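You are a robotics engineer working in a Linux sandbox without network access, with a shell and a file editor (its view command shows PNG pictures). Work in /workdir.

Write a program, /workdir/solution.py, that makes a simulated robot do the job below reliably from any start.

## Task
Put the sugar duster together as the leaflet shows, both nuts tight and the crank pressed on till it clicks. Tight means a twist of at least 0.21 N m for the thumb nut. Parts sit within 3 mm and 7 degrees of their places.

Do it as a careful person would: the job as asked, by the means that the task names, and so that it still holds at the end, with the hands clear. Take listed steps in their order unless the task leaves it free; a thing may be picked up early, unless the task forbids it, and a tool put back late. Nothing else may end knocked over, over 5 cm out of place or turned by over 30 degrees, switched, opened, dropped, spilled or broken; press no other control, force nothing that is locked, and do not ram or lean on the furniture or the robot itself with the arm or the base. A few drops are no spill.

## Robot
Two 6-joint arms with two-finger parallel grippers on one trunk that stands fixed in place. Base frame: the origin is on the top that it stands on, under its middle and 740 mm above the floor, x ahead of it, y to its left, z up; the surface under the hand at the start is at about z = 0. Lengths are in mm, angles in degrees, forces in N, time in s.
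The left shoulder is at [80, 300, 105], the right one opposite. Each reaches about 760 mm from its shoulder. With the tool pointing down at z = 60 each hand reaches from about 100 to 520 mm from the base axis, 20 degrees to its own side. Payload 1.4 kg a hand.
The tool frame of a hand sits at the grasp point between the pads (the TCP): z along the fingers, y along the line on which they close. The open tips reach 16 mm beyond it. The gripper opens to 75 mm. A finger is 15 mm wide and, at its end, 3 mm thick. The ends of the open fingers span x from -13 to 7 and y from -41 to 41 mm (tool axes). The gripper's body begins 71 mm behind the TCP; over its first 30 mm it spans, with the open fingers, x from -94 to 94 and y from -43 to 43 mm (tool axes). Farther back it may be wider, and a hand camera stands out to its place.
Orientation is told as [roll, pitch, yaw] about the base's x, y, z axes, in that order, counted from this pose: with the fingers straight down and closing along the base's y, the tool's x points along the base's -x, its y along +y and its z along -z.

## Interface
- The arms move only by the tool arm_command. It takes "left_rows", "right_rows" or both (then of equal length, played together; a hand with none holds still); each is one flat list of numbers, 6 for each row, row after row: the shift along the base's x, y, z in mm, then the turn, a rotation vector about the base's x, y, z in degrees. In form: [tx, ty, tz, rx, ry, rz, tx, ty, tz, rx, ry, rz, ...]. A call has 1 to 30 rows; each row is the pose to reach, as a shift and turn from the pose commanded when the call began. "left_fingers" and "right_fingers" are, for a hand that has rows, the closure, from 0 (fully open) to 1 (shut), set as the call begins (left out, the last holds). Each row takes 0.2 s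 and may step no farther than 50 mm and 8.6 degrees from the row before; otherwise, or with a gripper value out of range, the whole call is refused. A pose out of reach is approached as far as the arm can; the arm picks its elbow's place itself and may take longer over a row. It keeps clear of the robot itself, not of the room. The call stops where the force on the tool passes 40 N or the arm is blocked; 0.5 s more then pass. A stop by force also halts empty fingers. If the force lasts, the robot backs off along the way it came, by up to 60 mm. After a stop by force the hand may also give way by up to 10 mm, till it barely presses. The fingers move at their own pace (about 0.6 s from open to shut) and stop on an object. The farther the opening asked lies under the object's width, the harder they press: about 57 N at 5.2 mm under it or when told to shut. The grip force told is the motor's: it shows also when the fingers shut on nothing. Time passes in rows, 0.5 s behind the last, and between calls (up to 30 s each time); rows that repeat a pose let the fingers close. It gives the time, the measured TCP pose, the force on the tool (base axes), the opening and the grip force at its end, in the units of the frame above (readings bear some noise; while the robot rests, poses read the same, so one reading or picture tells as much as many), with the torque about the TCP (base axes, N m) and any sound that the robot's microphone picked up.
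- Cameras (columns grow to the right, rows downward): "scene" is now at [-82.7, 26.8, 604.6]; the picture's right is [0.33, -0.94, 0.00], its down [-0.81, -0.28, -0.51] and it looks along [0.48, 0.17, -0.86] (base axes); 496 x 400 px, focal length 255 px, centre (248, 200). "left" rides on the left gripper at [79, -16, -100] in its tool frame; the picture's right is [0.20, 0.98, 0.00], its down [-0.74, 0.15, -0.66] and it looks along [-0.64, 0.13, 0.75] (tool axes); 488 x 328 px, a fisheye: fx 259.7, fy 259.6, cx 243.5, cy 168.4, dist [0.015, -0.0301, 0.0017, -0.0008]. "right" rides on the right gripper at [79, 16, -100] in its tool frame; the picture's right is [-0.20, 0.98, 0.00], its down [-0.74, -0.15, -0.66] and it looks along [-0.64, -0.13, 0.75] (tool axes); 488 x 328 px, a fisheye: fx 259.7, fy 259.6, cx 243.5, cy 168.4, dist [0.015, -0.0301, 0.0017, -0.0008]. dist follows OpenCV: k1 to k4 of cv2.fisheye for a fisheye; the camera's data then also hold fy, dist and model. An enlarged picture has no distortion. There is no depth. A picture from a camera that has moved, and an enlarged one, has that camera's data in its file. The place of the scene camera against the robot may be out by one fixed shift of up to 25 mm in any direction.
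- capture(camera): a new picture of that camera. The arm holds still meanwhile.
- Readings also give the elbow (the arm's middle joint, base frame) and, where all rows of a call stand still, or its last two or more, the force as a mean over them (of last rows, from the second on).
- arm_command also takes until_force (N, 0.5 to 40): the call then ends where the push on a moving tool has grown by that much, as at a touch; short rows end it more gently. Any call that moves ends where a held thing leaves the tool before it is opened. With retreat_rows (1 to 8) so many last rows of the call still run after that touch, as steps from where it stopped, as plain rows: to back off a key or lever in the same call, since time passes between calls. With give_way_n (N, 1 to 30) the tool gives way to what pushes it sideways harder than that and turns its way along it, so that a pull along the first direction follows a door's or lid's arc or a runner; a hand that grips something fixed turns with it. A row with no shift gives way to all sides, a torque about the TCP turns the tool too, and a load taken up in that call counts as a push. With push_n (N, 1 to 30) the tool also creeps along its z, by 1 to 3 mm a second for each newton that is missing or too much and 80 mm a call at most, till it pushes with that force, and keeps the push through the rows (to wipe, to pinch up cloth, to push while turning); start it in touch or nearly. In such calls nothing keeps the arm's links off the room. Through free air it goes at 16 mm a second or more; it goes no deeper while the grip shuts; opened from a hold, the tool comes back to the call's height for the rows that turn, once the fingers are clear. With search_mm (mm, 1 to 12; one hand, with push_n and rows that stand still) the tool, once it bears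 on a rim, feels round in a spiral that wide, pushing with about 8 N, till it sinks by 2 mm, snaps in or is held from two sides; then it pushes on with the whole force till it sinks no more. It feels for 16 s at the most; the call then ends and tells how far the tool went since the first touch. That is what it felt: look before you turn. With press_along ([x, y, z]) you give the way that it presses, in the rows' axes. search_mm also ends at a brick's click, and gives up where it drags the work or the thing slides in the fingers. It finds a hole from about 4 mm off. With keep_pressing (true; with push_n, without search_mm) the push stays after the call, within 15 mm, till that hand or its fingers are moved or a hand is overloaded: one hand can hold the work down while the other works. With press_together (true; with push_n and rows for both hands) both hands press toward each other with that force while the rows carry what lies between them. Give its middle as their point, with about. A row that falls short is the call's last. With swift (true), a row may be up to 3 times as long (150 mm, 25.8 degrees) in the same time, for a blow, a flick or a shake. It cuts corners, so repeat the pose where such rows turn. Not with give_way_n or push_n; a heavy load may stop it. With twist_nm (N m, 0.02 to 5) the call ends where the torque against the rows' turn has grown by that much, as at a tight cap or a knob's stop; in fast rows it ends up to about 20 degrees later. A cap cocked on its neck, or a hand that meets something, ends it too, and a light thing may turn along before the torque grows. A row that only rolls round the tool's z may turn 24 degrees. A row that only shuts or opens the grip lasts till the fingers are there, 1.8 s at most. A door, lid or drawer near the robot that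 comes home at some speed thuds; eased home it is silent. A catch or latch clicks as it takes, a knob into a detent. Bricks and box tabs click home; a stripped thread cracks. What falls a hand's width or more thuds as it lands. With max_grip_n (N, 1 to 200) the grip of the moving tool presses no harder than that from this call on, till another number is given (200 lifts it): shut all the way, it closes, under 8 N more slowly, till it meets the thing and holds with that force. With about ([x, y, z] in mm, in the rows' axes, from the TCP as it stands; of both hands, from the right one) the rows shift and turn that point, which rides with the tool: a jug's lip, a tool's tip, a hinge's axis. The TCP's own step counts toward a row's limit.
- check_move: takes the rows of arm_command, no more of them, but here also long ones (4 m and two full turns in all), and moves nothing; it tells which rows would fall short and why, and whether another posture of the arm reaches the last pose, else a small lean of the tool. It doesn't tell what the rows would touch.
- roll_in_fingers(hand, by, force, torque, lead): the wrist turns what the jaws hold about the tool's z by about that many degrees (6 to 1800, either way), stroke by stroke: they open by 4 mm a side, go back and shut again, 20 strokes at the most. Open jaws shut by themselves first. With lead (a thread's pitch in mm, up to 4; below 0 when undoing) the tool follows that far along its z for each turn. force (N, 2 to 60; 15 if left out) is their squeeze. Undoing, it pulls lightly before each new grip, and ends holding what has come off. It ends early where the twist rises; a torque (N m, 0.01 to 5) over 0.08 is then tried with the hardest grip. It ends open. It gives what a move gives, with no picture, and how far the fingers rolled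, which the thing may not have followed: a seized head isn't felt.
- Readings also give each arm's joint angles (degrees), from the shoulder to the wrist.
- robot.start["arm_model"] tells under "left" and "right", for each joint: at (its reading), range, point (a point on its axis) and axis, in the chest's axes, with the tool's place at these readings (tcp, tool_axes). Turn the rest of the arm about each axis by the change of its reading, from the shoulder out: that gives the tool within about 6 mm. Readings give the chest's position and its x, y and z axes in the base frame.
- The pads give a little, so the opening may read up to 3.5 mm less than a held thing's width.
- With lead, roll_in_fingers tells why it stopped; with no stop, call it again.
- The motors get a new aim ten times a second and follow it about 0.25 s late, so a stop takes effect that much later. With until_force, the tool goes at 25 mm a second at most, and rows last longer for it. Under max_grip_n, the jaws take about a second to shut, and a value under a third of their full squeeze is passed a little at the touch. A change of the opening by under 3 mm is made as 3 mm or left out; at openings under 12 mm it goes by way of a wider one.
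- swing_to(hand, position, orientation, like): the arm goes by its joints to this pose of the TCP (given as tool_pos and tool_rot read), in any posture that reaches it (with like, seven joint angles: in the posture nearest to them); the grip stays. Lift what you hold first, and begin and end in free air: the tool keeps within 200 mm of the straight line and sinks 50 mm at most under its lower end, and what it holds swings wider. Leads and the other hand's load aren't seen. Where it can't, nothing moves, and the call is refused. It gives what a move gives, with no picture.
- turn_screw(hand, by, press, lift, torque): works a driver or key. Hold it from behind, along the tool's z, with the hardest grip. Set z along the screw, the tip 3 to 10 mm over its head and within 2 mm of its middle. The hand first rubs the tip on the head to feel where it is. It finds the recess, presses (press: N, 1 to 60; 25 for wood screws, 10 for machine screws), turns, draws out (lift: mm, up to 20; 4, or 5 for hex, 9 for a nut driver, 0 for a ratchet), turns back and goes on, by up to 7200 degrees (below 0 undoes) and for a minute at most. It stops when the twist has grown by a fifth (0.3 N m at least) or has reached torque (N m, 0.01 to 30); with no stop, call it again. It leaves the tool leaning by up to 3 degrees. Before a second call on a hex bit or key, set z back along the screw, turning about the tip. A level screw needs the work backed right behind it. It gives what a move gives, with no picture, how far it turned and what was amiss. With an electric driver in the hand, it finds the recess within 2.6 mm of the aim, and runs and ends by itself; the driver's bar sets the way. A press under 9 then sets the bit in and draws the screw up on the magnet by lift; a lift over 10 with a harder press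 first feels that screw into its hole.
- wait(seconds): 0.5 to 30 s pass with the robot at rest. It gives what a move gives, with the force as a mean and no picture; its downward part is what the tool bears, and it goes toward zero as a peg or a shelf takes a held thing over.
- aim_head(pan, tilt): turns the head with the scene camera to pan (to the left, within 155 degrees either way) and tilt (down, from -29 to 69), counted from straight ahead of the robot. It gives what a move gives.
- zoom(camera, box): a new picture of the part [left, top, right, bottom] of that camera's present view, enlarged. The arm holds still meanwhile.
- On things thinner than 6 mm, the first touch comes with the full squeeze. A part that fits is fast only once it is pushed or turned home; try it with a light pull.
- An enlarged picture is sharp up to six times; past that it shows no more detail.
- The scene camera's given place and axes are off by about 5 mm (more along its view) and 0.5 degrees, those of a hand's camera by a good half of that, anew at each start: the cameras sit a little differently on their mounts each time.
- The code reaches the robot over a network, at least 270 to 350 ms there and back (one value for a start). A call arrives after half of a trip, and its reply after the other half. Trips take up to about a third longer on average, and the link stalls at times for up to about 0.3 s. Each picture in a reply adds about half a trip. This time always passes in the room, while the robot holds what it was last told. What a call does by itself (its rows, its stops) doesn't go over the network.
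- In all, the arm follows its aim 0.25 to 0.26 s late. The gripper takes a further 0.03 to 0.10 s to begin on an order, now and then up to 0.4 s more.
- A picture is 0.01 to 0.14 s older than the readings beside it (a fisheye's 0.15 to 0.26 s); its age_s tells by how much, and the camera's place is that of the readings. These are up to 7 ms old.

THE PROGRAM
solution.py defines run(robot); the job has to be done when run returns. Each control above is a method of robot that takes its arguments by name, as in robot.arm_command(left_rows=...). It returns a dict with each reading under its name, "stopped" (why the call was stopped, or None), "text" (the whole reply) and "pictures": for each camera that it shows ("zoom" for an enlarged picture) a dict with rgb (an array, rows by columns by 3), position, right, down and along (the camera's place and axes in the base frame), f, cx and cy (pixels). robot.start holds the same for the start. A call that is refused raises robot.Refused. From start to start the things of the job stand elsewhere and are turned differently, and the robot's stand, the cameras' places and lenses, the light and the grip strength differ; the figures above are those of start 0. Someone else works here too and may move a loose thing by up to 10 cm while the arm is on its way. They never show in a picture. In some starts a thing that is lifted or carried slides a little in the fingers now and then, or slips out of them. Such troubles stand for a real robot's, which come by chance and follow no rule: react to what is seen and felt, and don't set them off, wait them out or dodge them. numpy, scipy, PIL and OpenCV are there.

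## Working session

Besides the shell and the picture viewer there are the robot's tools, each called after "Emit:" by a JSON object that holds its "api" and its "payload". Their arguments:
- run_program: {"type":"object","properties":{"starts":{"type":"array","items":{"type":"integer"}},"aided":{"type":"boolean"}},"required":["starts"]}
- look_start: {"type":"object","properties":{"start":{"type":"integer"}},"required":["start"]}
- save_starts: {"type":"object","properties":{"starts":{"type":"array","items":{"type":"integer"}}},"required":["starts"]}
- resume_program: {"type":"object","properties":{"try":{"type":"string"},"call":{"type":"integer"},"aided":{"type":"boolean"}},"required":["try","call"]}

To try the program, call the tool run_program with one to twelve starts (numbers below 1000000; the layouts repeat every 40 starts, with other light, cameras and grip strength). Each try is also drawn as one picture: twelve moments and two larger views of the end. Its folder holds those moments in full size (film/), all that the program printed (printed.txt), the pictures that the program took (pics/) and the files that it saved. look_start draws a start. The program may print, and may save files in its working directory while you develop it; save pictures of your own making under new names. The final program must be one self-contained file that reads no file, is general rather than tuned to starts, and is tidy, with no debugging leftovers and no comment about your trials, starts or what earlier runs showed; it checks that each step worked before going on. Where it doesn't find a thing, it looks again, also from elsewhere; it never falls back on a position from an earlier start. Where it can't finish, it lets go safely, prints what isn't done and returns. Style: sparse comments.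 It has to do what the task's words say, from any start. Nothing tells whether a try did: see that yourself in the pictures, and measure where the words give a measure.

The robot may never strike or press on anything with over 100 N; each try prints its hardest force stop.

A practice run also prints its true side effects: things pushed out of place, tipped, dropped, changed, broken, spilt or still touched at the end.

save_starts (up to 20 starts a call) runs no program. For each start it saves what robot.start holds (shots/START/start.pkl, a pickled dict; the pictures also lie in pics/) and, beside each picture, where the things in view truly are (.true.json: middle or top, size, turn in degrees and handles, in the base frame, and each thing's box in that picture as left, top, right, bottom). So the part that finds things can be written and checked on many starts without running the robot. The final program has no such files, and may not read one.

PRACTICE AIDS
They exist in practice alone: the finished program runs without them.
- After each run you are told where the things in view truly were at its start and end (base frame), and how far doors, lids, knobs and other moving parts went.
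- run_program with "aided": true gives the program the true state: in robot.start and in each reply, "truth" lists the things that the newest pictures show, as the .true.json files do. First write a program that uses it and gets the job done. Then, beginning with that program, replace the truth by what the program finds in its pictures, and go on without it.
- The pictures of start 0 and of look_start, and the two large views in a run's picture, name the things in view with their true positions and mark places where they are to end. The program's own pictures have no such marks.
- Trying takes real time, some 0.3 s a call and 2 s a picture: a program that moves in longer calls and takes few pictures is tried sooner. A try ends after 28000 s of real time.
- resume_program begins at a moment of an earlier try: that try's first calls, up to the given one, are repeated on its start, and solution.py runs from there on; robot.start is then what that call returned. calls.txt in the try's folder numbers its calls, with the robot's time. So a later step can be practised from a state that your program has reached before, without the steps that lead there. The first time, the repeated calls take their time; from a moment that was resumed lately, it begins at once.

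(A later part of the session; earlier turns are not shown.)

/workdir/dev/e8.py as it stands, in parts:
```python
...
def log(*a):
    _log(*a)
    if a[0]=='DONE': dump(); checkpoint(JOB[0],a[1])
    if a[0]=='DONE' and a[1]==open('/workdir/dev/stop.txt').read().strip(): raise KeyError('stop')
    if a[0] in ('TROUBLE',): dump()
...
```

Emit:
{"api": "run_program", "payload": {"starts": [7,15,12,5,9,11,1,4,16,17,18,19], "aided": true}}

```text
start 7: the program ran to its end; ended at 1947 s after 828 calls; force stops 0; side effects: none; picture: runs/040_start7/film.png
truly, at the start (base frame, mm): duster base middle [390.0, 173.0, 22.0], turned 178.0 degrees; bearing ring middle [300.0, 391.0, 9.0], turned 132.0 degrees; catch pan middle [283.0, 529.0, 16.0], turned -86.0 degrees; wire grid middle [439.0, 539.0, 17.0], turned -86.0 degrees; hopper bridge middle [488.0, -110.0, 17.0], turned -90.0 degrees; square column middle [492.0, 437.0, 66.0], turned -86.0 degrees; spout collar middle [236.0, -52.0, 19.0], turned -3.0 degrees; hopper tube middle [114.0, -92.0, 26.0], turned 178.0 degrees; sieve cup middle [132.0, -176.0, 28.0], turned -23.0 degrees; stirring paddle middle [335.0, -25.0, 49.0], turned -90.0 degrees; hopper lid middle [335.0, -110.0, 12.0], turned -90.0 degrees; shaft bush middle [295.0, 14.0, 14.0], turned -83.0 degrees; thumb nut middle [361.0, 353.0, 11.0], turned -63.0 degrees; thumb nut middle [402.0, 441.0, 11.0], turned -70.0 degrees; crank handle middle [395.0, -108.0, 19.0], turned 72.0 degrees; pan tray middle [364.0, 474.0, 12.0], turned -86.0 degrees
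truly, at the end (base frame, mm): duster base middle [350.0, 173.0, 22.0], turned 178.0 degrees; bearing ring middle [350.0, 173.0, 19.0], turned 85.0 degrees; catch pan middle [351.0, 173.0, 35.0], turned -167.0 degrees; wire grid middle [351.0, 174.0, 40.0], turned -148.0 degrees; hopper bridge middle [351.0, 173.0, 124.0], turned -2.0 degrees; square column middle [252.0, 176.0, 76.0], turned -92.0 degrees; stirring paddle middle [335.0, -25.0, 49.0], turned -90.0 degrees; hopper lid middle [335.0, -110.0, 12.0], turned -90.0 degrees; shaft bush middle [295.0, 14.0, 14.0], turned -83.0 degrees; thumb nut middle [449.0, 170.0, 136.0], turned -179.0 degrees; thumb nut middle [252.0, 175.0, 136.0], turned -124.0 degrees; crank handle middle [395.0, -108.0, 19.0], turned 72.0 degrees
Trying again, as the sieve cup is not where it was seen.
Trying again, as the sieve cup was not found.
Trying again, as the sieve cup was not found.
Trying again, as the sieve cup was not found.
Trying again, as the sieve cup was not found.
sieve cup Trouble('the sieve cup was not found')
cpu 149 mem 389

start 15: the program ran to its end; ended at 2699 s after 1464 calls; force stops 0; side effects: none; picture: runs/040_start15/film.png
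truly, at the start (base frame, mm): duster base middle [346.0, -217.0, 22.0], turned 176.0 degrees; bearing ring middle [127.0, -2.0, 5.0], turned -29.0 degrees; catch pan middle [242.0, 100.0, 16.0], turned -90.0 degrees; wire grid middle [398.0, 100.0, 17.0], turned -90.0 degrees; hopper bridge middle [438.0, -560.0, 17.0], turned -90.0 degrees; square column middle [445.0, -5.0, 66.0], turned -90.0 degrees; square column middle [445.0, -60.0, 66.0], turned -90.0 degrees; spout collar middle [215.0, -515.0, 19.0], turned 71.0 degrees; hopper tube middle [43.0, -673.0, 26.0], turned 134.0 degrees; sieve cup middle [47.0, -520.0, 28.0], turned -148.0 degrees; stirring paddle middle [363.0, -492.0, 49.0], turned 92.0 degrees; hopper lid middle [282.0, -638.0, 12.0], turned 145.0 degrees; shaft bush middle [288.0, -709.0, 10.0], turned -105.0 degrees; thumb nut middle [281.0, -11.0, 11.0], turned -139.0 degrees; thumb nut middle [295.0, -63.0, 11.0], turned -43.0 degrees; crank handle middle [360.0, -559.0, 19.0], turned -90.0 degrees
truly, at the end (base frame, mm): duster base middle [305.0, -214.0, 22.0], turned 176.0 degrees; catch pan middle [305.0, -214.0, 35.0], turned -140.0 degrees; wire grid middle [305.0, -214.0, 40.0], turned -124.0 degrees; hopper bridge middle [306.0, -215.0, 124.0], turned -4.0 degrees; square column middle [208.0, -207.0, 76.0], turned 176.0 degrees; square column middle [403.0, -222.0, 76.0], turned -95.0 degrees; spout collar middle [306.0, -215.0, 128.0], turned 141.0 degrees; hopper tube middle [305.0, -215.0, 158.0], turned -112.0 degrees; sieve cup middle [305.0, -215.0, 165.0], turned 1.0 degrees; stirring paddle middle [305.0, -216.0, 186.0], turned 116.0 degrees; hopper lid middle [305.0, -216.0, 195.0], turned -144.0 degrees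; shaft bush middle [305.0, -216.0, 203.0], turned 11.0 degrees; thumb nut middle [208.0, -207.0, 136.0], turned -166.0 degrees; thumb nut middle [403.0, -222.0, 136.0], turned 144.0 degrees; crank handle middle [326.0, -218.0, 235.0], turned -5.0 degrees
all done
cpu 154 mem 317

start 12: the program ran to its end; ended at 1396 s after 598 calls; force stops 0; side effects: none; picture: runs/040_start12/film.png
truly, at the start (base frame, mm): duster base middle [395.0, -209.0, 22.0], turned 156.0 degrees; bearing ring middle [263.0, 39.0, 9.0], turned -16.0 degrees; catch pan middle [267.0, 173.0, 16.0], turned 156.0 degrees; wire grid middle [423.0, 155.0, 17.0], turned -91.0 degrees; hopper bridge middle [488.0, -510.0, 17.0], turned -90.0 degrees; square column middle [468.0, 49.0, 66.0], turned -91.0 degrees; square column middle [467.0, -6.0, 66.0], turned -91.0 degrees; spout collar middle [150.0, -429.0, 15.0], turned 152.0 degrees; hopper tube middle [76.0, -552.0, 26.0], turned -20.0 degrees; sieve cup middle [257.0, -547.0, 32.0], turned 4.0 degrees; stirring paddle middle [367.0, -398.0, 49.0], turned 73.0 degrees; hopper lid middle [335.0, -510.0, 12.0], turned -90.0 degrees; shaft bush middle [430.0, -614.0, 14.0], turned -82.0 degrees; thumb nut middle [349.0, -15.0, 11.0], turned -57.0 degrees; thumb nut middle [344.0, 53.0, 11.0], turned 99.0 degrees; crank handle middle [410.0, -509.0, 19.0], turned -90.0 degrees
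truly, at the end (base frame, mm): duster base middle [319.0, -185.0, 22.0], turned 157.0 degrees; catch pan middle [319.0, -185.0, 35.0], turned 117.0 degrees; wire grid middle [320.0, -184.0, 40.0], turned -129.0 degrees; hopper bridge middle [319.0, -181.0, 134.0], turned -22.0 degrees; square column middle [228.0, -146.0, 76.0], turned -113.0 degrees; square column middle [409.0, -224.0, 76.0], turned -113.0 degrees; spout collar middle [150.0, -429.0, 15.0], turned 152.0 degrees; hopper tube middle [76.0, -552.0, 26.0], turned -20.0 degrees; sieve cup middle [257.0, -547.0, 32.0], turned 4.0 degrees; stirring paddle middle [367.0, -398.0, 49.0], turned 73.0 degrees; hopper lid middle [335.0, -510.0, 12.0], turned -90.0 degrees; shaft bush middle [430.0, -614.0, 14.0], turned -82.0 degrees; thumb nut middle [349.0, -15.0, 11.0], turned -57.0 degrees; thumb nut middle [344.0, 53.0, 11.0], turned 99.0 degrees; crank handle middle [410.0, -509.0, 19.0], turned -90.0 degrees
Trying again, as the bridge is not where it was seen.
Trying again, as the bridge was not found.
Trying again, as the bridge was not found.
Trying again, as the bridge was not found.
Trying again, as the bridge was not found.
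bridge Trouble('the bridge was not found')
cpu 190 mem 455

start 5: the program ran to its end; ended at 2107 s after 865 calls; force stops 0; side effects: none; picture: runs/040_start5/film.png
truly, at the start (base frame, mm): duster base middle [374.0, -134.0, 22.0], turned -51.0 degrees; bearing ring middle [94.0, -71.0, 5.0], turned -149.0 degrees; catch pan middle [100.0, 100.0, 16.0], turned -45.0 degrees; wire grid middle [211.0, 211.0, 17.0], turned -45.0 degrees; hopper bridge middle [706.0, -228.0, 17.0], turned -45.0 degrees; square column middle [318.0, 170.0, 66.0], turned -45.0 degrees; square column middle [357.0, 131.0, 66.0], turned -45.0 degrees; hopper tube middle [642.0, -518.0, 26.0], turned 122.0 degrees; sieve cup middle [437.0, -438.0, 28.0], turned 134.0 degrees; stirring paddle middle [695.0, -366.0, 49.0], turned -53.0 degrees; hopper lid middle [598.0, -336.0, 12.0], turned -45.0 degrees; shaft bush middle [505.0, -279.0, 14.0], turned 136.0 degrees; thumb nut middle [216.0, 32.0, 11.0], turned -45.0 degrees; thumb nut middle [252.0, 60.0, 11.0], turned 91.0 degrees; crank handle middle [545.0, -257.0, 19.0], turned 127.0 degrees; napkin middle [553.0, 94.0, 21.0], its own corners [[658.0, 141.0, 1.0], [551.0, 179.0, 1.0], [520.0, 170.0, 1.0], [519.0, -53.0, 1.0]], 25% lying open
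truly, at the end (base frame, mm): duster base middle [335.0, -193.0, 22.0], turned -49.0 degrees; catch pan middle [335.0, -193.0, 35.0], turned -96.0 degrees; wire grid middle [336.0, -194.0, 40.0], turned -94.0 degrees; hopper bridge middle [335.0, -194.0, 124.0], turned -48.0 degrees; square column middle [270.0, -119.0, 76.0], turned -50.0 degrees; square column middle [400.0, -267.0, 76.0], turned -50.0 degrees; spout collar middle [334.0, -194.0, 128.0], turned -180.0 degrees; hopper tube middle [334.0, -194.0, 158.0], turned 164.0 degrees; sieve cup middle [333.0, -194.0, 165.0], turned 163.0 degrees; stirring paddle middle [695.0, -366.0, 49.0], turned -53.0 degrees; hopper lid middle [598.0, -336.0, 12.0], turned -45.0 degrees; thumb nut middle [399.0, -268.0, 136.0], turned -105.0 degrees; thumb nut middle [270.0, -120.0, 136.0], turned 70.0 degrees; crank handle middle [545.0, -257.0, 19.0], turned 127.0 degrees; counter stand leaflet middle [536.0, 126.0, 1013.0], turned -45.0 degrees
Trying again, as the right arm stopped: stopped in row 5 (right hand): the held thing left the tool; the commanded pose is now the measured one.
Trying again, as the sieve cup is not where it was seen.
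Trying again, as the sieve cup was not found.
Trying again, as the sieve cup was not found.
Trying again, as the sieve cup was not found.
Trying again, as the sieve cup was not found.
sieve cup Trouble('the sieve cup was not found')
cpu 161 mem 477

start 9: the program ran to its end; ended at 1788 s after 840 calls; force stops 0; side effects: none; picture: runs/040_start9/film.png
truly, at the start (base frame, mm): duster base middle [369.0, 190.0, 22.0], turned 21.0 degrees; bearing ring middle [220.0, 393.0, 9.0], turned -26.0 degrees; catch pan middle [293.0, 553.0, 16.0], turned -94.0 degrees; wire grid middle [449.0, 543.0, 17.0], turned -94.0 degrees; hopper bridge middle [488.0, -110.0, 17.0], turned -90.0 degrees; square column middle [489.0, 435.0, 66.0], turned -94.0 degrees; square column middle [485.0, 380.0, 66.0], turned -94.0 degrees; spout collar middle [258.0, -25.0, 19.0], turned -90.0 degrees; hopper tube middle [145.0, -195.0, 26.0], turned -159.0 degrees; sieve cup middle [132.0, -37.0, 28.0], turned 31.0 degrees; stirring paddle middle [334.0, -44.0, 49.0], turned -115.0 degrees; hopper lid middle [335.0, -110.0, 12.0], turned -90.0 degrees; shaft bush middle [417.0, -189.0, 14.0], turned 114.0 degrees; thumb nut middle [359.0, 419.0, 11.0], turned 95.0 degrees; thumb nut middle [420.0, 420.0, 11.0], turned -115.0 degrees; crank handle middle [409.0, -85.0, 19.0], turned -133.0 degrees
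truly, at the end (base frame, mm): duster base middle [369.0, 190.0, 22.0], turned 21.0 degrees; bearing ring middle [369.0, 190.0, 19.0], turned -51.0 degrees; catch pan middle [369.0, 190.0, 35.0], turned -162.0 degrees; wire grid middle [368.0, 190.0, 40.0], turned -147.0 degrees; hopper bridge middle [370.0, 190.0, 124.0], turned 22.0 degrees; square column middle [461.0, 226.0, 76.0], turned -69.0 degrees; square column middle [278.0, 154.0, 76.0], turned -159.0 degrees; spout collar middle [369.0, 191.0, 128.0], turned -51.0 degrees; hopper tube middle [369.0, 192.0, 158.0], turned -49.0 degrees; sieve cup middle [370.0, 191.0, 165.0], turned 80.0 degrees; stirring paddle middle [369.0, 190.0, 186.0], turned -97.0 degrees; hopper lid middle [370.0, 191.0, 195.0], turned -55.0 degrees; shaft bush middle [370.0, 190.0, 203.0], turned 149.0 degrees; thumb nut middle [278.0, 154.0, 136.0], turned 30.0 degrees; crank handle middle [350.0, 182.0, 235.0], turned -158.0 degrees
Trying again, as the wire grid is not where it was seen.
all done
cpu 131 mem 249

start 11: the program ran to its end; ended at 1851 s after 828 calls; force stops 0; side effects: none; picture: runs/040_start11/film.png
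truly, at the start (base frame, mm): duster base middle [326.0, 188.0, 22.0], turned -77.0 degrees; bearing ring middle [150.0, 548.0, 5.0], turned 95.0 degrees; catch pan middle [292.0, 550.0, 16.0], turned -90.0 degrees; wire grid middle [447.0, 560.0, 17.0], turned 98.0 degrees; hopper bridge middle [488.0, -110.0, 17.0], turned -90.0 degrees; square column middle [495.0, 445.0, 66.0], turned -90.0 degrees; spout collar middle [136.0, -29.0, 15.0], turned -72.0 degrees; hopper tube middle [122.0, -157.0, 26.0], turned -128.0 degrees; sieve cup middle [287.0, -268.0, 28.0], turned -31.0 degrees; stirring paddle middle [364.0, -8.0, 49.0], turned 160.0 degrees; hopper lid middle [351.0, -137.0, 12.0], turned -91.0 degrees; shaft bush middle [362.0, -198.0, 14.0], turned -23.0 degrees; thumb nut middle [340.0, 405.0, 11.0], turned -72.0 degrees; thumb nut middle [428.0, 409.0, 11.0], turned -127.0 degrees; crank handle middle [410.0, -109.0, 19.0], turned -90.0 degrees; hopper tray middle [370.0, -110.0, 7.0], turned -90.0 degrees
truly, at the end (base frame, mm): duster base middle [326.0, 188.0, 22.0], turned -77.0 degrees; catch pan middle [326.0, 187.0, 35.0], turned -166.0 degrees; wire grid middle [326.0, 187.0, 40.0], turned 38.0 degrees; hopper bridge middle [325.0, 187.0, 124.0], turned -77.0 degrees; square column middle [303.0, 283.0, 76.0], turned -77.0 degrees; square column middle [349.0, 92.0, 76.0], turned -167.0 degrees; spout collar middle [325.0, 187.0, 128.0], turned -28.0 degrees; hopper tube middle [326.0, 187.0, 158.0], turned -27.0 degrees; sieve cup middle [326.0, 187.0, 165.0], turned 22.0 degrees; stirring paddle middle [326.0, 188.0, 186.0], turned 165.0 degrees; hopper lid middle [326.0, 187.0, 195.0], turned -61.0 degrees; shaft bush middle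 [326.0, 188.0, 203.0], turned 5.0 degrees; thumb nut middle [349.0, 92.0, 136.0], turned -143.0 degrees; thumb nut middle [303.0, 284.0, 136.0], turned -153.0 degrees; crank handle middle [331.0, 167.0, 235.0], turned -77.0 degrees
all done
cpu 139 mem 247

start 1: the program ran to its end; ended at 2378 s after 1184 calls; force stops 0; side effects: none; picture: runs/040_start1/film.png
truly, at the start (base frame, mm): duster base middle [346.0, 91.0, 22.0], turned -98.0 degrees; bearing ring middle [272.0, 264.0, 9.0], turned -169.0 degrees; catch pan middle [292.0, 450.0, 16.0], turned -90.0 degrees; wire grid middle [448.0, 450.0, 17.0], turned -90.0 degrees; hopper bridge middle [488.0, -210.0, 17.0], turned -90.0 degrees; square column middle [495.0, 345.0, 66.0], turned -90.0 degrees; square column middle [495.0, 290.0, 66.0], turned -90.0 degrees; spout collar middle [164.0, -352.0, 15.0], turned -79.0 degrees; hopper tube middle [145.0, -144.0, 26.0], turned 131.0 degrees; sieve cup middle [254.0, -250.0, 32.0], turned -13.0 degrees; stirring paddle middle [361.0, -126.0, 49.0], turned -126.0 degrees; hopper lid middle [343.0, -203.0, 12.0], turned 125.0 degrees; shaft bush middle [356.0, -278.0, 14.0], turned -178.0 degrees; thumb nut middle [325.0, 320.0, 11.0], turned -90.0 degrees; thumb nut middle [368.0, 310.0, 11.0], turned 107.0 degrees; crank handle middle [427.0, -180.0, 19.0], turned 86.0 degrees
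truly, at the end (base frame, mm): duster base middle [345.0, 92.0, 22.0], turned -98.0 degrees; bearing ring middle [345.0, 91.0, 19.0], turned 65.0 degrees; catch pan middle [345.0, 92.0, 35.0], turned -157.0 degrees; wire grid middle [345.0, 92.0, 40.0], turned -143.0 degrees; hopper bridge middle [344.0, 91.0, 124.0], turned -98.0 degrees; square column middle [358.0, 189.0, 76.0], turned -98.0 degrees; square column middle [332.0, -5.0, 76.0], turned -99.0 degrees; spout collar middle [345.0, 91.0, 128.0], turned 129.0 degrees; hopper tube middle [344.0, 92.0, 158.0], turned -179.0 degrees; sieve cup middle [345.0, 93.0, 165.0], turned 26.0 degrees; stirring paddle middle [345.0, 93.0, 186.0], turned -97.0 degrees; hopper lid middle [345.0, 93.0, 195.0], turned 149.0 degrees; shaft bush middle [345.0, 93.0, 203.0], turned -125.0 degrees; thumb nut middle [358.0, 189.0, 136.0], turned -107.0 degrees; thumb nut middle [332.0, -6.0, 136.0], turned 61.0 degrees; crank handle middle [349.0, 114.0, 235.0], turned 81.0 degrees
Trying again, as the base is not where it was seen.
all done
cpu 140 mem 247

start 4: the program ran to its end; ended at 2302 s after 1073 calls; force stops 0; side effects: none; picture: runs/040_start4/film.png
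truly, at the start (base frame, mm): duster base middle [373.0, -40.0, 22.0], turned 175.0 degrees; bearing ring middle [138.0, 154.0, 5.0], turned 18.0 degrees; catch pan middle [292.0, 350.0, 16.0], turned -90.0 degrees; wire grid middle [448.0, 350.0, 17.0], turned -90.0 degrees; hopper bridge middle [488.0, -310.0, 17.0], turned -90.0 degrees; square column middle [495.0, 245.0, 66.0], turned -90.0 degrees; square column middle [495.0, 190.0, 66.0], turned -90.0 degrees; spout collar middle [258.0, -225.0, 19.0], turned -90.0 degrees; hopper tube middle [136.0, -415.0, 26.0], turned 136.0 degrees; sieve cup middle [146.0, -227.0, 28.0], turned -177.0 degrees; stirring paddle middle [333.0, -207.0, 49.0], turned 31.0 degrees; hopper lid middle [317.0, -399.0, 12.0], turned -100.0 degrees; shaft bush middle [321.0, -460.0, 10.0], turned 85.0 degrees; thumb nut middle [349.0, 194.0, 11.0], turned -113.0 degrees; thumb nut middle [411.0, 230.0, 11.0], turned -41.0 degrees; crank handle middle [405.0, -409.0, 19.0], turned -44.0 degrees
truly, at the end (base frame, mm): duster base middle [373.0, -40.0, 22.0], turned 175.0 degrees; catch pan middle [374.0, -40.0, 35.0], turned -156.0 degrees; wire grid middle [374.0, -39.0, 40.0], turned -158.0 degrees; hopper bridge middle [374.0, -41.0, 124.0], turned -4.0 degrees; square column middle [276.0, -32.0, 76.0], turned 175.0 degrees; square column middle [471.0, -48.0, 76.0], turned -95.0 degrees; spout collar middle [373.0, -41.0, 128.0], turned -50.0 degrees; hopper tube middle [373.0, -41.0, 158.0], turned -166.0 degrees; sieve cup middle [372.0, -41.0, 165.0], turned -89.0 degrees; stirring paddle middle [372.0, -42.0, 186.0], turned 70.0 degrees; hopper lid middle [372.0, -41.0, 195.0], turned -27.0 degrees; shaft bush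 middle [372.0, -41.0, 203.0], turned -123.0 degrees; thumb nut middle [471.0, -48.0, 136.0], turned -156.0 degrees; thumb nut middle [276.0, -32.0, 136.0], turned -90.0 degrees; crank handle middle [392.0, -43.0, 235.0], turned -5.0 degrees
Trying again, as the column does not go in.
Trying again, as the bush does not go in.
all done
cpu 158 mem 247

start 16: the program ran to its end; ended at 1854 s after 842 calls; force stops 0; side effects: none; picture: runs/040_start16/film.png
truly, at the start (base frame, mm): duster base middle [354.0, 178.0, 22.0], turned -98.0 degrees; bearing ring middle [106.0, 494.0, 5.0], turned 116.0 degrees; catch pan middle [299.0, 538.0, 16.0], turned -90.0 degrees; wire grid middle [455.0, 538.0, 17.0], turned -90.0 degrees; hopper bridge middle [488.0, -110.0, 17.0], turned -90.0 degrees; square column middle [501.0, 432.0, 66.0], turned -90.0 degrees; square column middle [501.0, 377.0, 66.0], turned -90.0 degrees; spout collar middle [234.0, -27.0, 19.0], turned -42.0 degrees; hopper tube middle [258.0, -110.0, 30.0], turned -90.0 degrees; sieve cup middle [144.0, -140.0, 28.0], turned -78.0 degrees; stirring paddle middle [350.0, 5.0, 49.0], turned 115.0 degrees; hopper lid middle [344.0, -81.0, 12.0], turned 6.0 degrees; shaft bush middle [405.0, -259.0, 10.0], turned -161.0 degrees; thumb nut middle [331.0, 408.0, 11.0], turned -90.0 degrees; thumb nut middle [386.0, 437.0, 11.0], turned 42.0 degrees; crank handle middle [410.0, -109.0, 19.0], turned -90.0 degrees
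truly, at the end (base frame, mm): duster base middle [354.0, 178.0, 22.0], turned -98.0 degrees; catch pan middle [354.0, 178.0, 35.0], turned -158.0 degrees; wire grid middle [354.0, 177.0, 40.0], turned -142.0 degrees; hopper bridge middle [353.0, 177.0, 124.0], turned -98.0 degrees; square column middle [367.0, 275.0, 76.0], turned -100.0 degrees; square column middle [340.0, 81.0, 76.0], turned -99.0 degrees; spout collar middle [353.0, 178.0, 128.0], turned -4.0 degrees; hopper tube middle [353.0, 178.0, 158.0], turned -52.0 degrees; sieve cup middle [354.0, 178.0, 165.0], turned -26.0 degrees; stirring paddle middle [353.0, 177.0, 186.0], turned 84.0 degrees; hopper lid middle [354.0, 177.0, 195.0], turned 27.0 degrees; shaft bush middle [353.0, 177.0, 203.0], turned -135.0 degrees; thumb nut middle [340.0, 81.0, 136.0], turned -165.0 degrees; thumb nut middle [367.0, 275.0, 136.0], turned -5.0 degrees; crank handle middle [351.0, 156.0, 235.0], turned -96.0 degrees
Trying again, as the bush was not caught.
all done
cpu 141 mem 247

start 17: the program ran to its end; ended at 1874 s after 854 calls; force stops 0; side effects: none; picture: runs/040_start17/film.png
truly, at the start (base frame, mm): duster base middle [362.0, -180.0, 22.0], turned -174.0 degrees; bearing ring middle [265.0, 13.0, 9.0], turned 41.0 degrees; catch pan middle [298.0, 163.0, 16.0], turned -94.0 degrees; wire grid middle [442.0, 137.0, 17.0], turned 177.0 degrees; hopper bridge middle [488.0, -510.0, 17.0], turned -90.0 degrees; square column middle [494.0, 46.0, 66.0], turned -94.0 degrees; square column middle [491.0, -9.0, 66.0], turned -94.0 degrees; spout collar middle [124.0, -426.0, 15.0], turned -18.0 degrees; hopper tube middle [142.0, -526.0, 26.0], turned -180.0 degrees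; sieve cup middle [52.0, -571.0, 28.0], turned -158.0 degrees; stirring paddle middle [351.0, -589.0, 49.0], turned -85.0 degrees; hopper lid middle [335.0, -510.0, 12.0], turned -90.0 degrees; shaft bush middle [359.0, -657.0, 10.0], turned -108.0 degrees; thumb nut middle [439.0, 34.0, 11.0], turned 14.0 degrees; thumb nut middle [370.0, 23.0, 11.0], turned 166.0 degrees; crank handle middle [410.0, -509.0, 19.0], turned -90.0 degrees
truly, at the end (base frame, mm): duster base middle [362.0, -180.0, 22.0], turned -174.0 degrees; catch pan middle [362.0, -180.0, 35.0], turned -131.0 degrees; wire grid middle [362.0, -179.0, 40.0], turned 155.0 degrees; hopper bridge middle [361.0, -180.0, 124.0], turned 7.0 degrees; square column middle [459.0, -169.0, 76.0], turned -86.0 degrees; square column middle [264.0, -191.0, 76.0], turned -175.0 degrees; spout collar middle [361.0, -180.0, 128.0], turned -103.0 degrees; hopper tube middle [361.0, -179.0, 158.0], turned -103.0 degrees; sieve cup middle [361.0, -179.0, 165.0], turned -55.0 degrees; hopper lid middle [362.0, -179.0, 195.0], turned -43.0 degrees; shaft bush middle [362.0, -179.0, 203.0], turned 4.0 degrees; thumb nut middle [459.0, -169.0, 136.0], turned -19.0 degrees; thumb nut middle [264.0, -191.0, 136.0], turned 150.0 degrees; crank handle middle [383.0, -176.0, 235.0], turned 7.0 degrees
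all done
cpu 139 mem 317

start 18: the program ran to its end; ended at 1133 s after 487 calls; force stops 0; side effects: none; picture: runs/040_start18/film.png
truly, at the start (base frame, mm): duster base middle [373.0, 187.0, 22.0], turned -148.0 degrees; bearing ring middle [123.0, 414.0, 5.0], turned -168.0 degrees; catch pan middle [292.0, 550.0, 16.0], turned -90.0 degrees; wire grid middle [448.0, 550.0, 17.0], turned -90.0 degrees; hopper bridge middle [488.0, -110.0, 17.0], turned -90.0 degrees; square column middle [495.0, 445.0, 66.0], turned -90.0 degrees; square column middle [495.0, 390.0, 66.0], turned -90.0 degrees; spout collar middle [258.0, -25.0, 19.0], turned -90.0 degrees; hopper tube middle [258.0, -110.0, 30.0], turned -90.0 degrees; sieve cup middle [127.0, -98.0, 28.0], turned 174.0 degrees; stirring paddle middle [400.0, -39.0, 49.0], turned -77.0 degrees; hopper lid middle [335.0, -110.0, 12.0], turned -90.0 degrees; shaft bush middle [324.0, -230.0, 14.0], turned 179.0 degrees; thumb nut middle [342.0, 400.0, 11.0], turned -169.0 degrees; thumb nut middle [343.0, 449.0, 11.0], turned -89.0 degrees; crank handle middle [323.0, -20.0, 19.0], turned -66.0 degrees
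truly, at the end (base frame, mm): duster base middle [373.0, 187.0, 22.0], turned -148.0 degrees; bearing ring middle [373.0, 187.0, 19.0], turned 74.0 degrees; catch pan middle [373.0, 187.0, 35.0], turned -147.0 degrees; wire grid middle [373.0, 186.0, 40.0], turned -133.0 degrees; hopper bridge middle [372.0, 189.0, 134.0], turned 33.0 degrees; square column middle [456.0, 239.0, 76.0], turned -58.0 degrees; square column middle [290.0, 135.0, 76.0], turned -148.0 degrees; spout collar middle [258.0, -25.0, 19.0], turned -90.0 degrees; hopper tube middle [258.0, -110.0, 30.0], turned -90.0 degrees; sieve cup middle [127.0, -98.0, 28.0], turned 174.0 degrees; stirring paddle middle [400.0, -39.0, 49.0], turned -77.0 degrees; hopper lid middle [335.0, -110.0, 12.0], turned -90.0 degrees; shaft bush middle [324.0, -230.0, 14.0], turned 179.0 degrees; crank handle middle [323.0, -20.0, 19.0], turned -66.0 degrees
Trying again, as the bridge is not where it was seen.
Trying again, as the bridge was not found.
Trying again, as the bridge was not found.
Trying again, as the bridge was not found.
Trying again, as the bridge was not found.
bridge Trouble('the bridge was not found')
cpu 152 mem 371

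start 19: the program ran to its end; ended at 1020 s after 441 calls; force stops 0; side effects: none; picture: runs/040_start19/film.png
truly, at the start (base frame, mm): duster base middle [349.0, 85.0, 22.0], turned -86.0 degrees; catch pan middle [299.0, 442.0, 16.0], turned -88.0 degrees; wire grid middle [455.0, 447.0, 17.0], turned -88.0 degrees; hopper bridge middle [488.0, -210.0, 17.0], turned -90.0 degrees; square column middle [505.0, 343.0, 66.0], turned -88.0 degrees; square column middle [507.0, 288.0, 66.0], turned -88.0 degrees; spout collar middle [258.0, -125.0, 19.0], turned -90.0 degrees; hopper tube middle [138.0, -184.0, 26.0], turned 153.0 degrees; sieve cup middle [242.0, -211.0, 32.0], turned -14.0 degrees; stirring paddle middle [335.0, -125.0, 49.0], turned -90.0 degrees; hopper lid middle [316.0, -226.0, 12.0], turned 84.0 degrees; shaft bush middle [406.0, -258.0, 14.0], turned 76.0 degrees; thumb nut middle [460.0, 332.0, 11.0], turned -16.0 degrees; thumb nut middle [389.0, 315.0, 11.0], turned 56.0 degrees; crank handle middle [397.0, -169.0, 19.0], turned -66.0 degrees; pan tray middle [379.0, 384.0, 12.0], turned -88.0 degrees
truly, at the end (base frame, mm): duster base middle [349.0, 85.0, 22.0], turned -86.0 degrees; catch pan middle [349.0, 85.0, 35.0], turned -158.0 degrees; wire grid middle [349.0, 86.0, 40.0], turned -148.0 degrees; hopper bridge middle [352.0, 86.0, 134.0], turned -87.0 degrees; square column middle [342.0, 183.0, 76.0], turned -86.0 degrees; square column middle [356.0, -12.0, 76.0], turned -176.0 degrees; spout collar middle [258.0, -125.0, 19.0], turned -90.0 degrees; hopper tube middle [138.0, -184.0, 26.0], turned 153.0 degrees; sieve cup middle [242.0, -211.0, 32.0], turned -14.0 degrees; stirring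 paddle middle [335.0, -125.0, 49.0], turned -90.0 degrees; hopper lid middle [316.0, -226.0, 12.0], turned 84.0 degrees; shaft bush middle [406.0, -258.0, 14.0], turned 76.0 degrees; thumb nut middle [460.0, 332.0, 11.0], turned -16.0 degrees; thumb nut middle [389.0, 315.0, 11.0], turned 56.0 degrees; crank handle middle [397.0, -169.0, 19.0], turned -66.0 degrees
Trying again, as the bridge is not where it was seen.
Trying again, as the bridge is not where it was seen.
Trying again, as the bridge was not found.
Trying again, as the bridge was not found.
Trying again, as the bridge was not found.
bridge Trouble('the bridge was not found')
cpu 164 mem 388
```

```bash
cd /workdir; for s in 12 18 19; do echo "== $s"; grep -v "^found\|TEXT stops" runs/040_start$s/log.txt | awk '/^bridge (left|right)/{on=1} on' | cut -c1-170 | grep -v "^CHECK\|^search" | head -48; done
```

```text
== 12
bridge right cost 8.7 tilt 43 75 659.3
  spot bridge 0.76/315 [ 0.41  0.59 -0.11 -0.01  0.03  0.13]
     nudge [ 0.    0.    2.15 -2.23  0.55  0.  ] got [ 0.19 -0.04  2.03 -2.49  0.81  0.08] miss [-1.82 -0.41 -1.93  0.84  0.43  0.41]
     nudge [-0.56  0.    0.    0.46 -1.19  0.  ] got [-0.34 -0.04  0.1  -0.09 -1.31  0.01] miss [-2.4  -1.45 -1.1  -0.07  0.82 -0.08]
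     nudge [ 0.    0.    2.49 -3.54  0.28  0.  ] got [ 0.08  0.04  2.17 -3.1   0.6   0.  ] miss [ 0.57 -0.   -1.13  0.61  0.94  0.34]
  at grip [ 0.57 -0.   -1.13  0.61  0.94  0.34]
  opening 62.8 64
  load 0.80/239 [ 1.46 -0.04 -0.01 -0.13 -0.35 -1.18]
  assembly 0.70/1037 [ 1.66 -0.21  1.59 -0.06  0.05  0.15]
  load 0.74/242 [ 0.17  0.11  0.06  0.13 -0.17 -0.42]
  column 0.68/65 [ 0.07 -0.06  0.03 -0.    0.01 -0.  ]
  column 0.68/50 [ 0.02  0.1   0.03 -0.01  0.05 -0.02]
  load 0.73/241 [ 0.21  0.03  0.07  0.06 -0.06 -0.11]
  column 0.67/46 [-0.05  0.22  0.02 -0.03 -0.01 -0.  ]
  column 0.67/60 [-0.34  0.08 -0.04  0.01  0.03 -0.02]
     nudge [ 0.    0.    0.   -0.31  0.29 -0.3 ] got [-0.09 -0.01  0.02  0.02  0.29 -0.2 ] miss [ 0.97  0.89  2.06  0.69 -1.34  0.11]
     nudge [ 0.    0.    0.58 -0.84 -0.2   0.  ] got [ 0.1   0.07  0.32 -0.46 -0.19  0.08] miss [ 0.78 -0.45 -0.52  0.49 -1.36 -0.06]
     nudge [ 0.    0.    0.   -0.2   0.21  0.  ] got [-0.02  0.04 -0.02 -0.04  0.21  0.01] miss [ 0.25  0.14 -0.57  0.61 -1.28  0.11]
  over gate [ 0.25  0.14 -3.07  0.61 -1.28  0.11]
     nudge [ 0.    0.    1.57 -1.49  0.    0.  ] got [ 0.02 -0.    1.11 -2.09  0.29 -0.  ] miss [-3.93 -0.76 -4.63  0.41 -0.29  0.28]
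  sink to 15.5 at 17.20 [ -3.26  -1.42 -17.2   -0.44   1.8   -0.17] [2.4 1.1 2.5]
  pushed 0 [-3.2  -0.11 -9.74  0.55  0.29 -0.11] [-2.1 -1.1  0.1]
  sink to 15.5 at 12.29 [  0.07  -1.25 -12.29  -0.06   0.37  -0.42] [3.4 0.5 0.5]
  sink to 2.5 at 9.82 [-3.14 -2.83 -9.82 -0.58  0.93 -0.2 ] [-3.7 -0.6  8. ]
  pushed 0 [-3.15 -2.26 -9.49 -0.12  0.8  -0.35] [-3.  -1.3  4.1]
  pushed 1.8 [-4.22 -1.57 -9.91 -0.11  0.9  -0.14] [-3.2 -0.7  3.2]
  pushed 2.8 [ -4.77  -1.45 -10.02   0.14   0.89  -0.24] [-3.4 -0.9  3.5]
   TRUTH hopper bridge [ 319. -181.  134.] -22.0 {'tilt': 5}
  assembly 0.58/1157 [-0.48  0.19  1.55 -0.12  0.01 -0.19]
  bridge 0.16/312 [ 3.95  6.62  1.95 -0.11  0.14 -0.02]
  PLACED [  0.7   -0.35   0.     0.    -0.   180.  ]
  assembly 0.62/1008 [ 0.82  1.68  1.03 -0.01 -0.03 -0.19]
  bridge 0.29/269 [ 1.18  5.5   0.23 -0.45 -0.81  1.84]
  PLACED [  0.7   -0.35   0.    -0.    -0.   180.  ]
TROUBLE does not sit bridge
  spot bridge 0.46/294 [ 0.92  3.29 -0.08  0.01  0.01  1.93]
TROUBLE the bridge is not where it was seen 718.9
follow base 0.63/1236 [ 1.05  0.27 -1.37 -0.01  0.04  0.52]
TROUBLE the bridge was not found 848.7
follow base 0.62/1236 [ 1.02  0.19 -1.35 -0.02  0.04  0.52]
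TROUBLE the bridge was not found 986.1
follow base 0.62/1236 [ 1.28  0.26 -1.21 -0.01  0.03  0.54]
TROUBLE the bridge was not found 1118.2
follow base 0.63/1236 [ 1.09  0.3  -1.33 -0.02  0.04  0.53]
TROUBLE the bridge was not found 1252.9
follow base 0.63/1236 [ 1.11  0.08 -1.19 -0.01  0.03  0.51]
TROUBLE the bridge was not found 1386.2
Traceback (most recent call last):
== 18
bridge right cost 10.7 tilt 46 75 493.6
  spot bridge 0.77/304 [ 0.25  0.18 -0.46 -0.06 -0.01  0.06]
     nudge [ 0.    0.    1.08 -1.24 -0.22  0.  ] got [-0.02 -0.07  0.52 -1.   -0.01 -0.  ] miss [-1.74 -0.19 -3.48 -0.56  0.28  0.4 ]
     nudge [ 0.    0.    0.68 -0.51 -0.3  -0.54] got [-0.07 -0.    0.52 -0.68 -0.01 -0.71] miss [-1.81  0.53 -1.27 -0.31  0.04 -0.03]
     nudge [ 0.    0.    1.   -1.24  0.   -0.55] got [-0.02 -0.02  0.54 -0.65 -0.08 -0.11] miss [ 0.09 -0.4  -1.97 -0.44  0.16  0.14]
     nudge [ 0.    0.    0.47 -0.62  0.   -0.49] got [-0.01 -0.01  0.35 -0.33  0.01  0.01] miss [ 0.32 -0.07 -0.56 -0.43  0.16  0.16]
  at grip [ 0.32 -0.07 -0.56 -0.43  0.16  0.16]
  opening 62.3 64
  load 0.79/230 [ 1.68  1.27  0.6   0.13 -0.41 -3.18]
  assembly 0.72/1356 [-0.29  3.3   0.68 -0.07 -0.    0.26]
  load 0.75/234 [ 0.4   0.12 -0.02  0.29 -0.29 -0.31]
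  column 0.86/87 [ 0.06 -0.09  0.12 -0.04  0.01  0.03]
  column 0.82/50 [ 0.02 -0.04  0.    0.02  0.01  0.  ]
  load 0.78/234 [ 0.3   0.12 -0.02  0.15 -0.11 -0.16]
  column 0.80/59 [ 0.11 -0.27  0.03  0.05  0.02  0.  ]
  column 0.68/72 [-0.08  0.26  0.03 -0.01  0.    0.  ]
     nudge [ 0.    0.    1.76  0.   -0.39  0.  ] got [-0.11 -0.03  2.42 -0.01 -0.29  0.  ] miss [-0.7   2.06  3.97  0.65 -0.74  0.09]
     nudge [ 0.    0.    0.   -0.38 -0.46  0.3 ] got [-0.1  -0.01  0.02 -0.07 -0.6   0.3 ] miss [ 0.22  1.5  -0.56  0.3  -1.27  0.02]
     nudge [ 0.    0.    0.   -0.36 -0.2   0.  ] got [-0.04 -0.   -0.01 -0.01 -0.08 -0.01] miss [ 0.05  1.57 -0.67  0.25 -1.31  0.  ]
     nudge [ 0.    0.    0.   -0.36 -0.24  0.  ] got [ 0.03  0.   -0.01 -0.02 -0.    0.  ] miss [ 0.26  1.31 -0.77  0.22 -1.3  -0.03]
     nudge [ 0.    0.    0.   -0.32 -0.2   0.  ] got [ 0.01 -0.01 -0.02 -0.32 -0.21 -0.  ] miss [ 0.2  -0.08 -1.81 -0.14 -1.22 -0.19]
  over gate [ 0.2  -0.08 -4.31 -0.14 -1.22 -0.19]
     nudge [ 0.    0.    1.67 -1.15  0.    0.  ] got [-0.03 -0.    0.91 -1.29  0.02  0.  ] miss [-1.69 -1.89 -5.35 -0.44 -0.98 -0.15]
  sink to 15.5 at 21.93 [ -1.88  -5.01 -21.93  -2.17   0.43  -0.12] [7.1 7.8 6.1]
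  pushed 0 [ -1.85  -0.94 -16.11  -0.11  -0.12  -0.33] [-1.8 -4.1  0.6]
  sink to 15.5 at 16.19 [ -2.83  -3.98 -16.19  -1.26   0.65  -0.47] [6.8 8.9 3.5]
  pushed 1.8 [ -3.26  -1.83 -14.71  -0.43   0.56  -0.22] [-4.9 -6.8 -1.5]
  sink to 15.5 at 15.31 [ -3.31  -3.59 -15.31  -1.02   0.86  -0.17] [7.4 7.8 3.7]
  sink to 2.5 at 14.27 [ -3.09  -4.27 -14.27  -1.54   1.11  -0.09] [7.1 7.7 4.6]
  pushed 0 [ -2.75  -2.47 -13.02  -0.85   0.72  -0.14] [-6.  -7.9 -0.7]
  sink to 2.5 at 13.55 [ -2.64  -4.61 -13.55  -1.62   1.07  -0.07] [6.6 7.2 4.3]
  pushed 1.8 [ -3.69  -2.09 -13.13  -0.56   0.72  -0.09] [-2.7 -2.6  0.1]
  pushed 2.8 [ -3.75  -2.61 -11.71  -0.49   0.74   0.02] [-1.4 -2.2  1.2]
  sink to 2.5 at 11.81 [ -1.82  -5.23 -11.81  -1.51   1.06  -0.35] [6.7 7.7 4.8]
   TRUTH hopper bridge [372. 189. 134.] 33.0 {'tilt': 5}
  assembly 0.59/1094 [-0.18 -0.8   0.28 -0.12  0.21 -0.17]
  bridge 0.14/298 [ 4.02  8.25  1.55 -0.53 -1.73  1.29]
  PLACED [-0.38 -0.16 -0.   -0.   -0.    0.21]
  assembly 0.65/1405 [ 0.19 -2.34  0.76 -0.04  0.04 -0.02]
  bridge 0.49/364 [ 2.3   7.51  0.81  0.13 -1.34  2.44]
  PLACED [-0.38 -0.16 -0.   -0.   -0.    0.21]
TROUBLE does not sit bridge
  spot bridge 0.50/293 [ 4.63  2.49  0.08 -0.01  0.    0.34]
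TROUBLE the bridge is not where it was seen 584.5
follow base 0.53/929 [-1.27 -2.52 -0.72  0.03 -0.03 -0.2 ]
TROUBLE the bridge was not found 688.2
follow base 0.53/929 [-1.3  -2.6  -0.68  0.03 -0.03 -0.22]
TROUBLE the bridge was not found 791.7
== 19
bridge right cost 10.9 tilt 43 75 463.8
  spot bridge 0.77/297 [-0.09 -0.76  0.44 -0.06  0.   -0.12]
     nudge [ 0.    0.    0.   -0.45  0.39  0.  ] got [-0.15  0.01  0.01 -0.29  0.08  0.  ] miss [ 0.86  0.38 -0.09  0.03 -0.33 -0.14]
     nudge [ 0.    0.    0.   -0.21  0.    0.  ] got [ 0.08 -0.02 -0.04 -0.41 -0.    0.01] miss [-0.81 -0.46 -1.21 -0.02  0.13 -0.22]
     nudge [ 0.    0.    1.49 -1.99  0.    0.  ] got [-0.19 -0.08  1.54 -2.07 -0.01 -0.1 ] miss [-0.26  1.37 -0.61  0.16  0.72 -0.05]
     nudge [ 0.   0.   0.   0.  -0.4  0. ] got [ 0.05  0.03 -0.02  0.   -0.02  0.1 ] miss [-0.18  0.87 -0.55  0.1   0.66 -0.04]
  at grip [-0.18  0.87 -0.55  0.1   0.66 -0.04]
  opening 62.6 64
  load 0.76/265 [ 0.29 -1.51 -0.87  0.24 -0.32  1.4 ]
  assembly 0.66/1374 [ 2.9  -1.58  0.83 -0.01 -0.07 -0.29]
  load 0.74/268 [ 0.14 -0.12  0.05 -0.19 -0.09  0.22]
  column 0.65/93 [-0.07  0.01 -0.01  0.   -0.   -0.  ]
  column 0.58/73 [-0.04  0.02  0.   -0.   -0.01 -0.  ]
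  load 0.74/269 [ 0.19 -0.05 -0.02 -0.09 -0.04  0.16]
  column 0.73/94 [ 0.75 -0.09 -0.06  0.    0.02 -0.01]
  column 0.68/73 [ 0.62 -0.38 -0.02  0.05  0.08  0.  ]
     nudge [ 0.    0.    1.22 -1.29 -0.35  0.63] got [-0.09 -0.07  1.16 -1.15 -0.7   0.29] miss [ 0.22  0.52 -0.6  -0.34 -0.53 -0.39]
     nudge [ 0.    0.    1.07 -1.12  0.    0.35] got [-0.04 -0.03  0.72 -0.87  0.02  0.2 ] miss [-0.47  0.09 -2.07 -0.56 -0.51 -0.19]
     nudge [0.  0.  0.  0.  0.  0.3] got [-0.02 -0.01  0.03 -0.06  0.01  0.3 ] miss [-0.49 -0.07 -2.1  -0.72 -0.63  0.05]
  over gate [-0.49 -0.07 -4.6  -0.72 -0.63  0.05]
     nudge [ 0.    0.    1.84 -1.63  0.    0.  ] got [ 0.01 -0.07  1.52 -2.01  0.39 -0.09] miss [-2.72 -0.97 -3.72 -0.96 -0.03  0.23]
  sink to 15.5 at 17.73 [ -5.62  -4.85 -17.73  -1.58   1.23   0.39] [1.6 1.7 3. ]
  pushed 0 [ -4.43  -2.21 -15.12  -1.06   0.5    0.56] [-1.3 -0.9  0.7]
  sink to 15.5 at 15.40 [ -3.45  -3.38 -15.4   -1.26   0.57   0.47] [1.4 2.  4.7]
  sink to 2.5 at 13.89 [ -5.03  -5.59 -13.89  -1.84   1.01   0.45] [2.3 2.5 4.7]
  pushed 0 [ -4.39  -2.68 -11.77  -1.22   0.44   0.69] [-2.3 -2.5  0.6]
  sink to 2.5 at 10.82 [ -5.5   -6.4  -10.82  -2.13   1.05   0.61] [2.8 2.3 5.1]
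  pushed 1.8 [-4.1  -2.29 -9.05 -1.27  0.24  0.81] [-0.6 -1.5  0.7]
  sink to 2.5 at 9.74 [-6.23 -5.63 -9.74 -1.88  1.37  0.93] [2.2 2.8 6.5]
  pushed 2.8 [-4.15 -2.63 -9.35 -1.19  0.45  0.67] [-3.5 -4.4  0. ]
   TRUTH hopper bridge [352.  86. 134.] -87.0 {'tilt': 5}
  assembly 0.56/1199 [-0.48 -0.99  0.4  -0.04  0.    0.36]
  bridge 0.21/300 [ 0.88 -3.02  0.72  0.03 -0.19 -0.11]
  PLACED [ 0.   -1.66  0.    0.    0.   -0.74]
  assembly 0.54/1326 [-0.52  2.42  0.88 -0.1  -0.03 -0.41]
  bridge 0.30/369 [-5.14 -4.81  0.86  0.08 -0.9  -1.44]
  PLACED [ 0.   -1.66  0.    0.    0.   -0.74]
TROUBLE does not sit bridge
  spot bridge 0.54/278 [-6.55 -5.04  0.55  0.01 -0.01 -3.05]
  tray 0.93/83 [ 2.53  0.14  0.07 -0.   -0.    0.04]
bridge left cost 3.0 tilt 15 75 538.9
  spot bridge 0.42/337 [-1.91  1.63  0.68 -0.01 -0.01 -0.17]
TROUBLE the bridge is not where it was seen 541.8
follow base 0.71/1141 [ 1.07  2.04 -0.96  0.11  0.06 -0.51]
  spot bridge 0.47/253 [ 0.64 -0.56  0.43  0.    0.   -1.37]
TROUBLE the bridge is not where it was seen 562.2
follow base 0.71/1141 [ 1.07  1.99 -1.02  0.11  0.06 -0.53]
TROUBLE the bridge was not found 664.5
```

```bash
cd /workdir && cat > dev/stat.py <<'EOF'
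import sys,glob,re,collections
rows=collections.defaultdict(list)
for d in sorted(sum([glob.glob('/workdir/runs/%s_*'%r) for r in sys.argv[1:]],[])):
    cur=None; s=d.split('start')[1]
    for l in open(d+'/log.txt'):
        m=re.match(r'([a-z ]+) (left|right) cost ([\d.]+) tilt (\d+)',l)
        if m: cur=dict(s=s,hand=m[2][0],tilt=m[4],g=0,p=0); rows[m[1]].append(cur)
        elif cur and l.startswith('  over gate'): cur['g']+=1
        elif cur and l.startswith('  pushed'): cur['p']+=1
for k,v in rows.items(): print(k,' '.join('%s:%s%s/%d%s'%(c['s'],c['hand'],c['tilt'],c['g'],'p%d'%c['p'] if c['p'] else '') for c in v))
EOF
python3 dev/stat.py 040; echo; python3 dev/stat.py 034
```

```text
bearing ring 1:l8/1 11:l15/1 12:r15/1 15:r22/1 16:l15/1 17:r15/1 18:l24/1 19:l24/1 4:l15/1 5:r8/1 7:l15/1 9:l0/1
catch pan 1:l15/1 11:l15/1 12:r22/1 15:r15/1 16:l15/1 17:r22/1 18:l15/1 19:l15/1 4:l15/1 5:r8/0 5:r15/1 7:l15/1 9:l15/1
wire grid 1:l15/1 11:l15/1 12:l27/1 15:r22/1 16:l15/1 17:l31/1 18:l15/1 19:l15/1 4:l15/1 5:r27/1 7:l15/1 9:l15/1
column 1:l22/2p3 1:l22/1 11:l22/1 11:l22/1 12:r35/3p8 12:l31/1p5 15:r27/1p5 15:l31/1p2 16:l22/1p1 16:l27/1 17:l39/1 17:r48/2p3 18:l22/1 18:l22/1p6 19:l22/1 19:l22/1p3 4:l35/1 4:l22/6p18 4:r15/1 5:r31/1 5:l22/1 7:l22/1 7:l22/1 9:l22/1p3 9:l22/1p2
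bridge 1:r43/4p13 11:r39/5p15 12:r43/1p4 15:r43/1p5 16:r43/1p2 17:r43/1 18:r46/1p5 19:r43/1p4 19:l15/0 4:r43/2p3 5:r46/1p1 7:l43/1p3 9:r43/3p6
thumb nut 1:l22/2p6 1:l15/1 11:l15/1 11:l15/3p9 15:r22/1 15:r22/1 16:l15/1 16:l15/1 17:r15/1 17:r22/1 4:r31/1 4:l22/1 5:r15/1 5:r15/1 7:l22/1p3 7:l15/1 9:l15/1 9:l22/1
spout collar 1:r31/1 11:l15/1p1 15:r15/1 16:l15/1 17:r24/1 4:r15/1 5:r31/1 7:l15/1 9:l15/1
hopper tube 1:l22/1 11:l31/1 15:r22/1 16:l22/1 17:r22/1 4:r15/1 5:r43/1 7:l27/1 9:l35/1
sieve cup 1:l39/1p5 11:l43/1p4 15:r35/3p9 16:l31/1p1 17:r31/1p4 4:l48/1p3 5:r31/1p4 7:l31/1p4 9:l31/1p2
paddle 1:l39/1p1 11:l35/1 15:r43/1 16:l35/1 17:r35/1 4:r35/1 9:l35/1
lid 1:l35/2 11:l31/2p1 15:r35/2 16:l31/2 17:r35/2 4:r31/2 9:l31/2
bush 1:r43/3p4 11:l35/2 15:r35/2 16:l48/0 16:l48/2 17:r35/6p13 4:r31/7p18 4:r48/3p3 9:l39/2p3
crank 1:r43/1 11:l39/1 15:r35/1 16:l39/1p1 17:r31/1 4:r35/1p1 9:l35/1p2

bearing ring 0:l16/1 10:l8/1 12:r15/1 13:l16/1 14:r48/1 15:r22/1 3:l16/1 5:r8/1 6:r15/1 7:l15/1 9:l15/1
catch pan 0:l15/1 10:l15/1 12:r22/1 13:l15/1 14:l15/1 15:r15/1 3:l15/1 5:l22/1 6:r22/1 7:l15/1 9:l15/1
wire grid 0:l15/1 10:l15/1 12:r35/1 13:l15/1 14:l15/1 15:r22/1 3:l15/1 5:r22/1 6:r39/1 7:l15/1 9:l15/1
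column 0:l22/1 0:l22/1 10:l22/1 10:l22/1 12:r35/6 12:r43/5 12:r22/1 13:l22/1 13:l22/1 14:l22/1 14:l22/1 15:r27/6 15:r31/6 15:r22/6 15:r48/6 15:r35/6 15:r22/6 3:l22/1 3:l22/1 5:r35/1 5:l15/1 6:r39/1 6:l39/1 7:l22/6 7:l22/6 7:l22/6 7:l48/6 7:l22/6 7:l48/6 9:l22/1 9:l22/1
bridge 0:r39/1 10:r39/1 12:r43/1 13:r39/1 14:r39/1 3:r39/1 6:r39/1 9:r43/4
thumb nut 0:l15/1 0:l15/1 10:l15/1 10:l22/1 12:r22/1 12:r15/1 13:l22/1 13:l22/1 14:l22/1 14:l15/1 3:l22/1 3:l15/1 6:r15/1 6:r22/1 9:l15/1 9:l22/1
spout collar 0:l15/1 10:l15/1 12:r15/1 13:l43/1 14:l15/1 3:r27/1 6:r15/1 9:l15/1
hopper tube 0:l22/1 10:l31/1 12:r22/1 13:l22/1 14:r27/1 3:r31/1 6:r22/1 9:l31/1
sieve cup 0:l31/1 10:l48/1 12:r31/1 13:l48/1 14:r35/1 3:l31/2 6:r31/1 9:l31/1
paddle 0:l35/1 10:l35/1 12:r35/1 13:l39/1 14:l35/1 3:l35/1 6:r35/1 9:l35/1
lid 0:l31/2 10:l31/2 12:r35/2 13:l35/2 14:l31/2 3:l31/2 6:r35/2 9:l31/2
bush 0:l43/2 10:l31/2 12:r35/2 13:l39/2 14:r39/2 3:r43/2 6:r35/2 9:l39/7
crank 0:l31/1 10:r48/0 10:r48/1 12:r31/1 13:l39/1 14:l43/1 3:l35/2 6:r35/2
```

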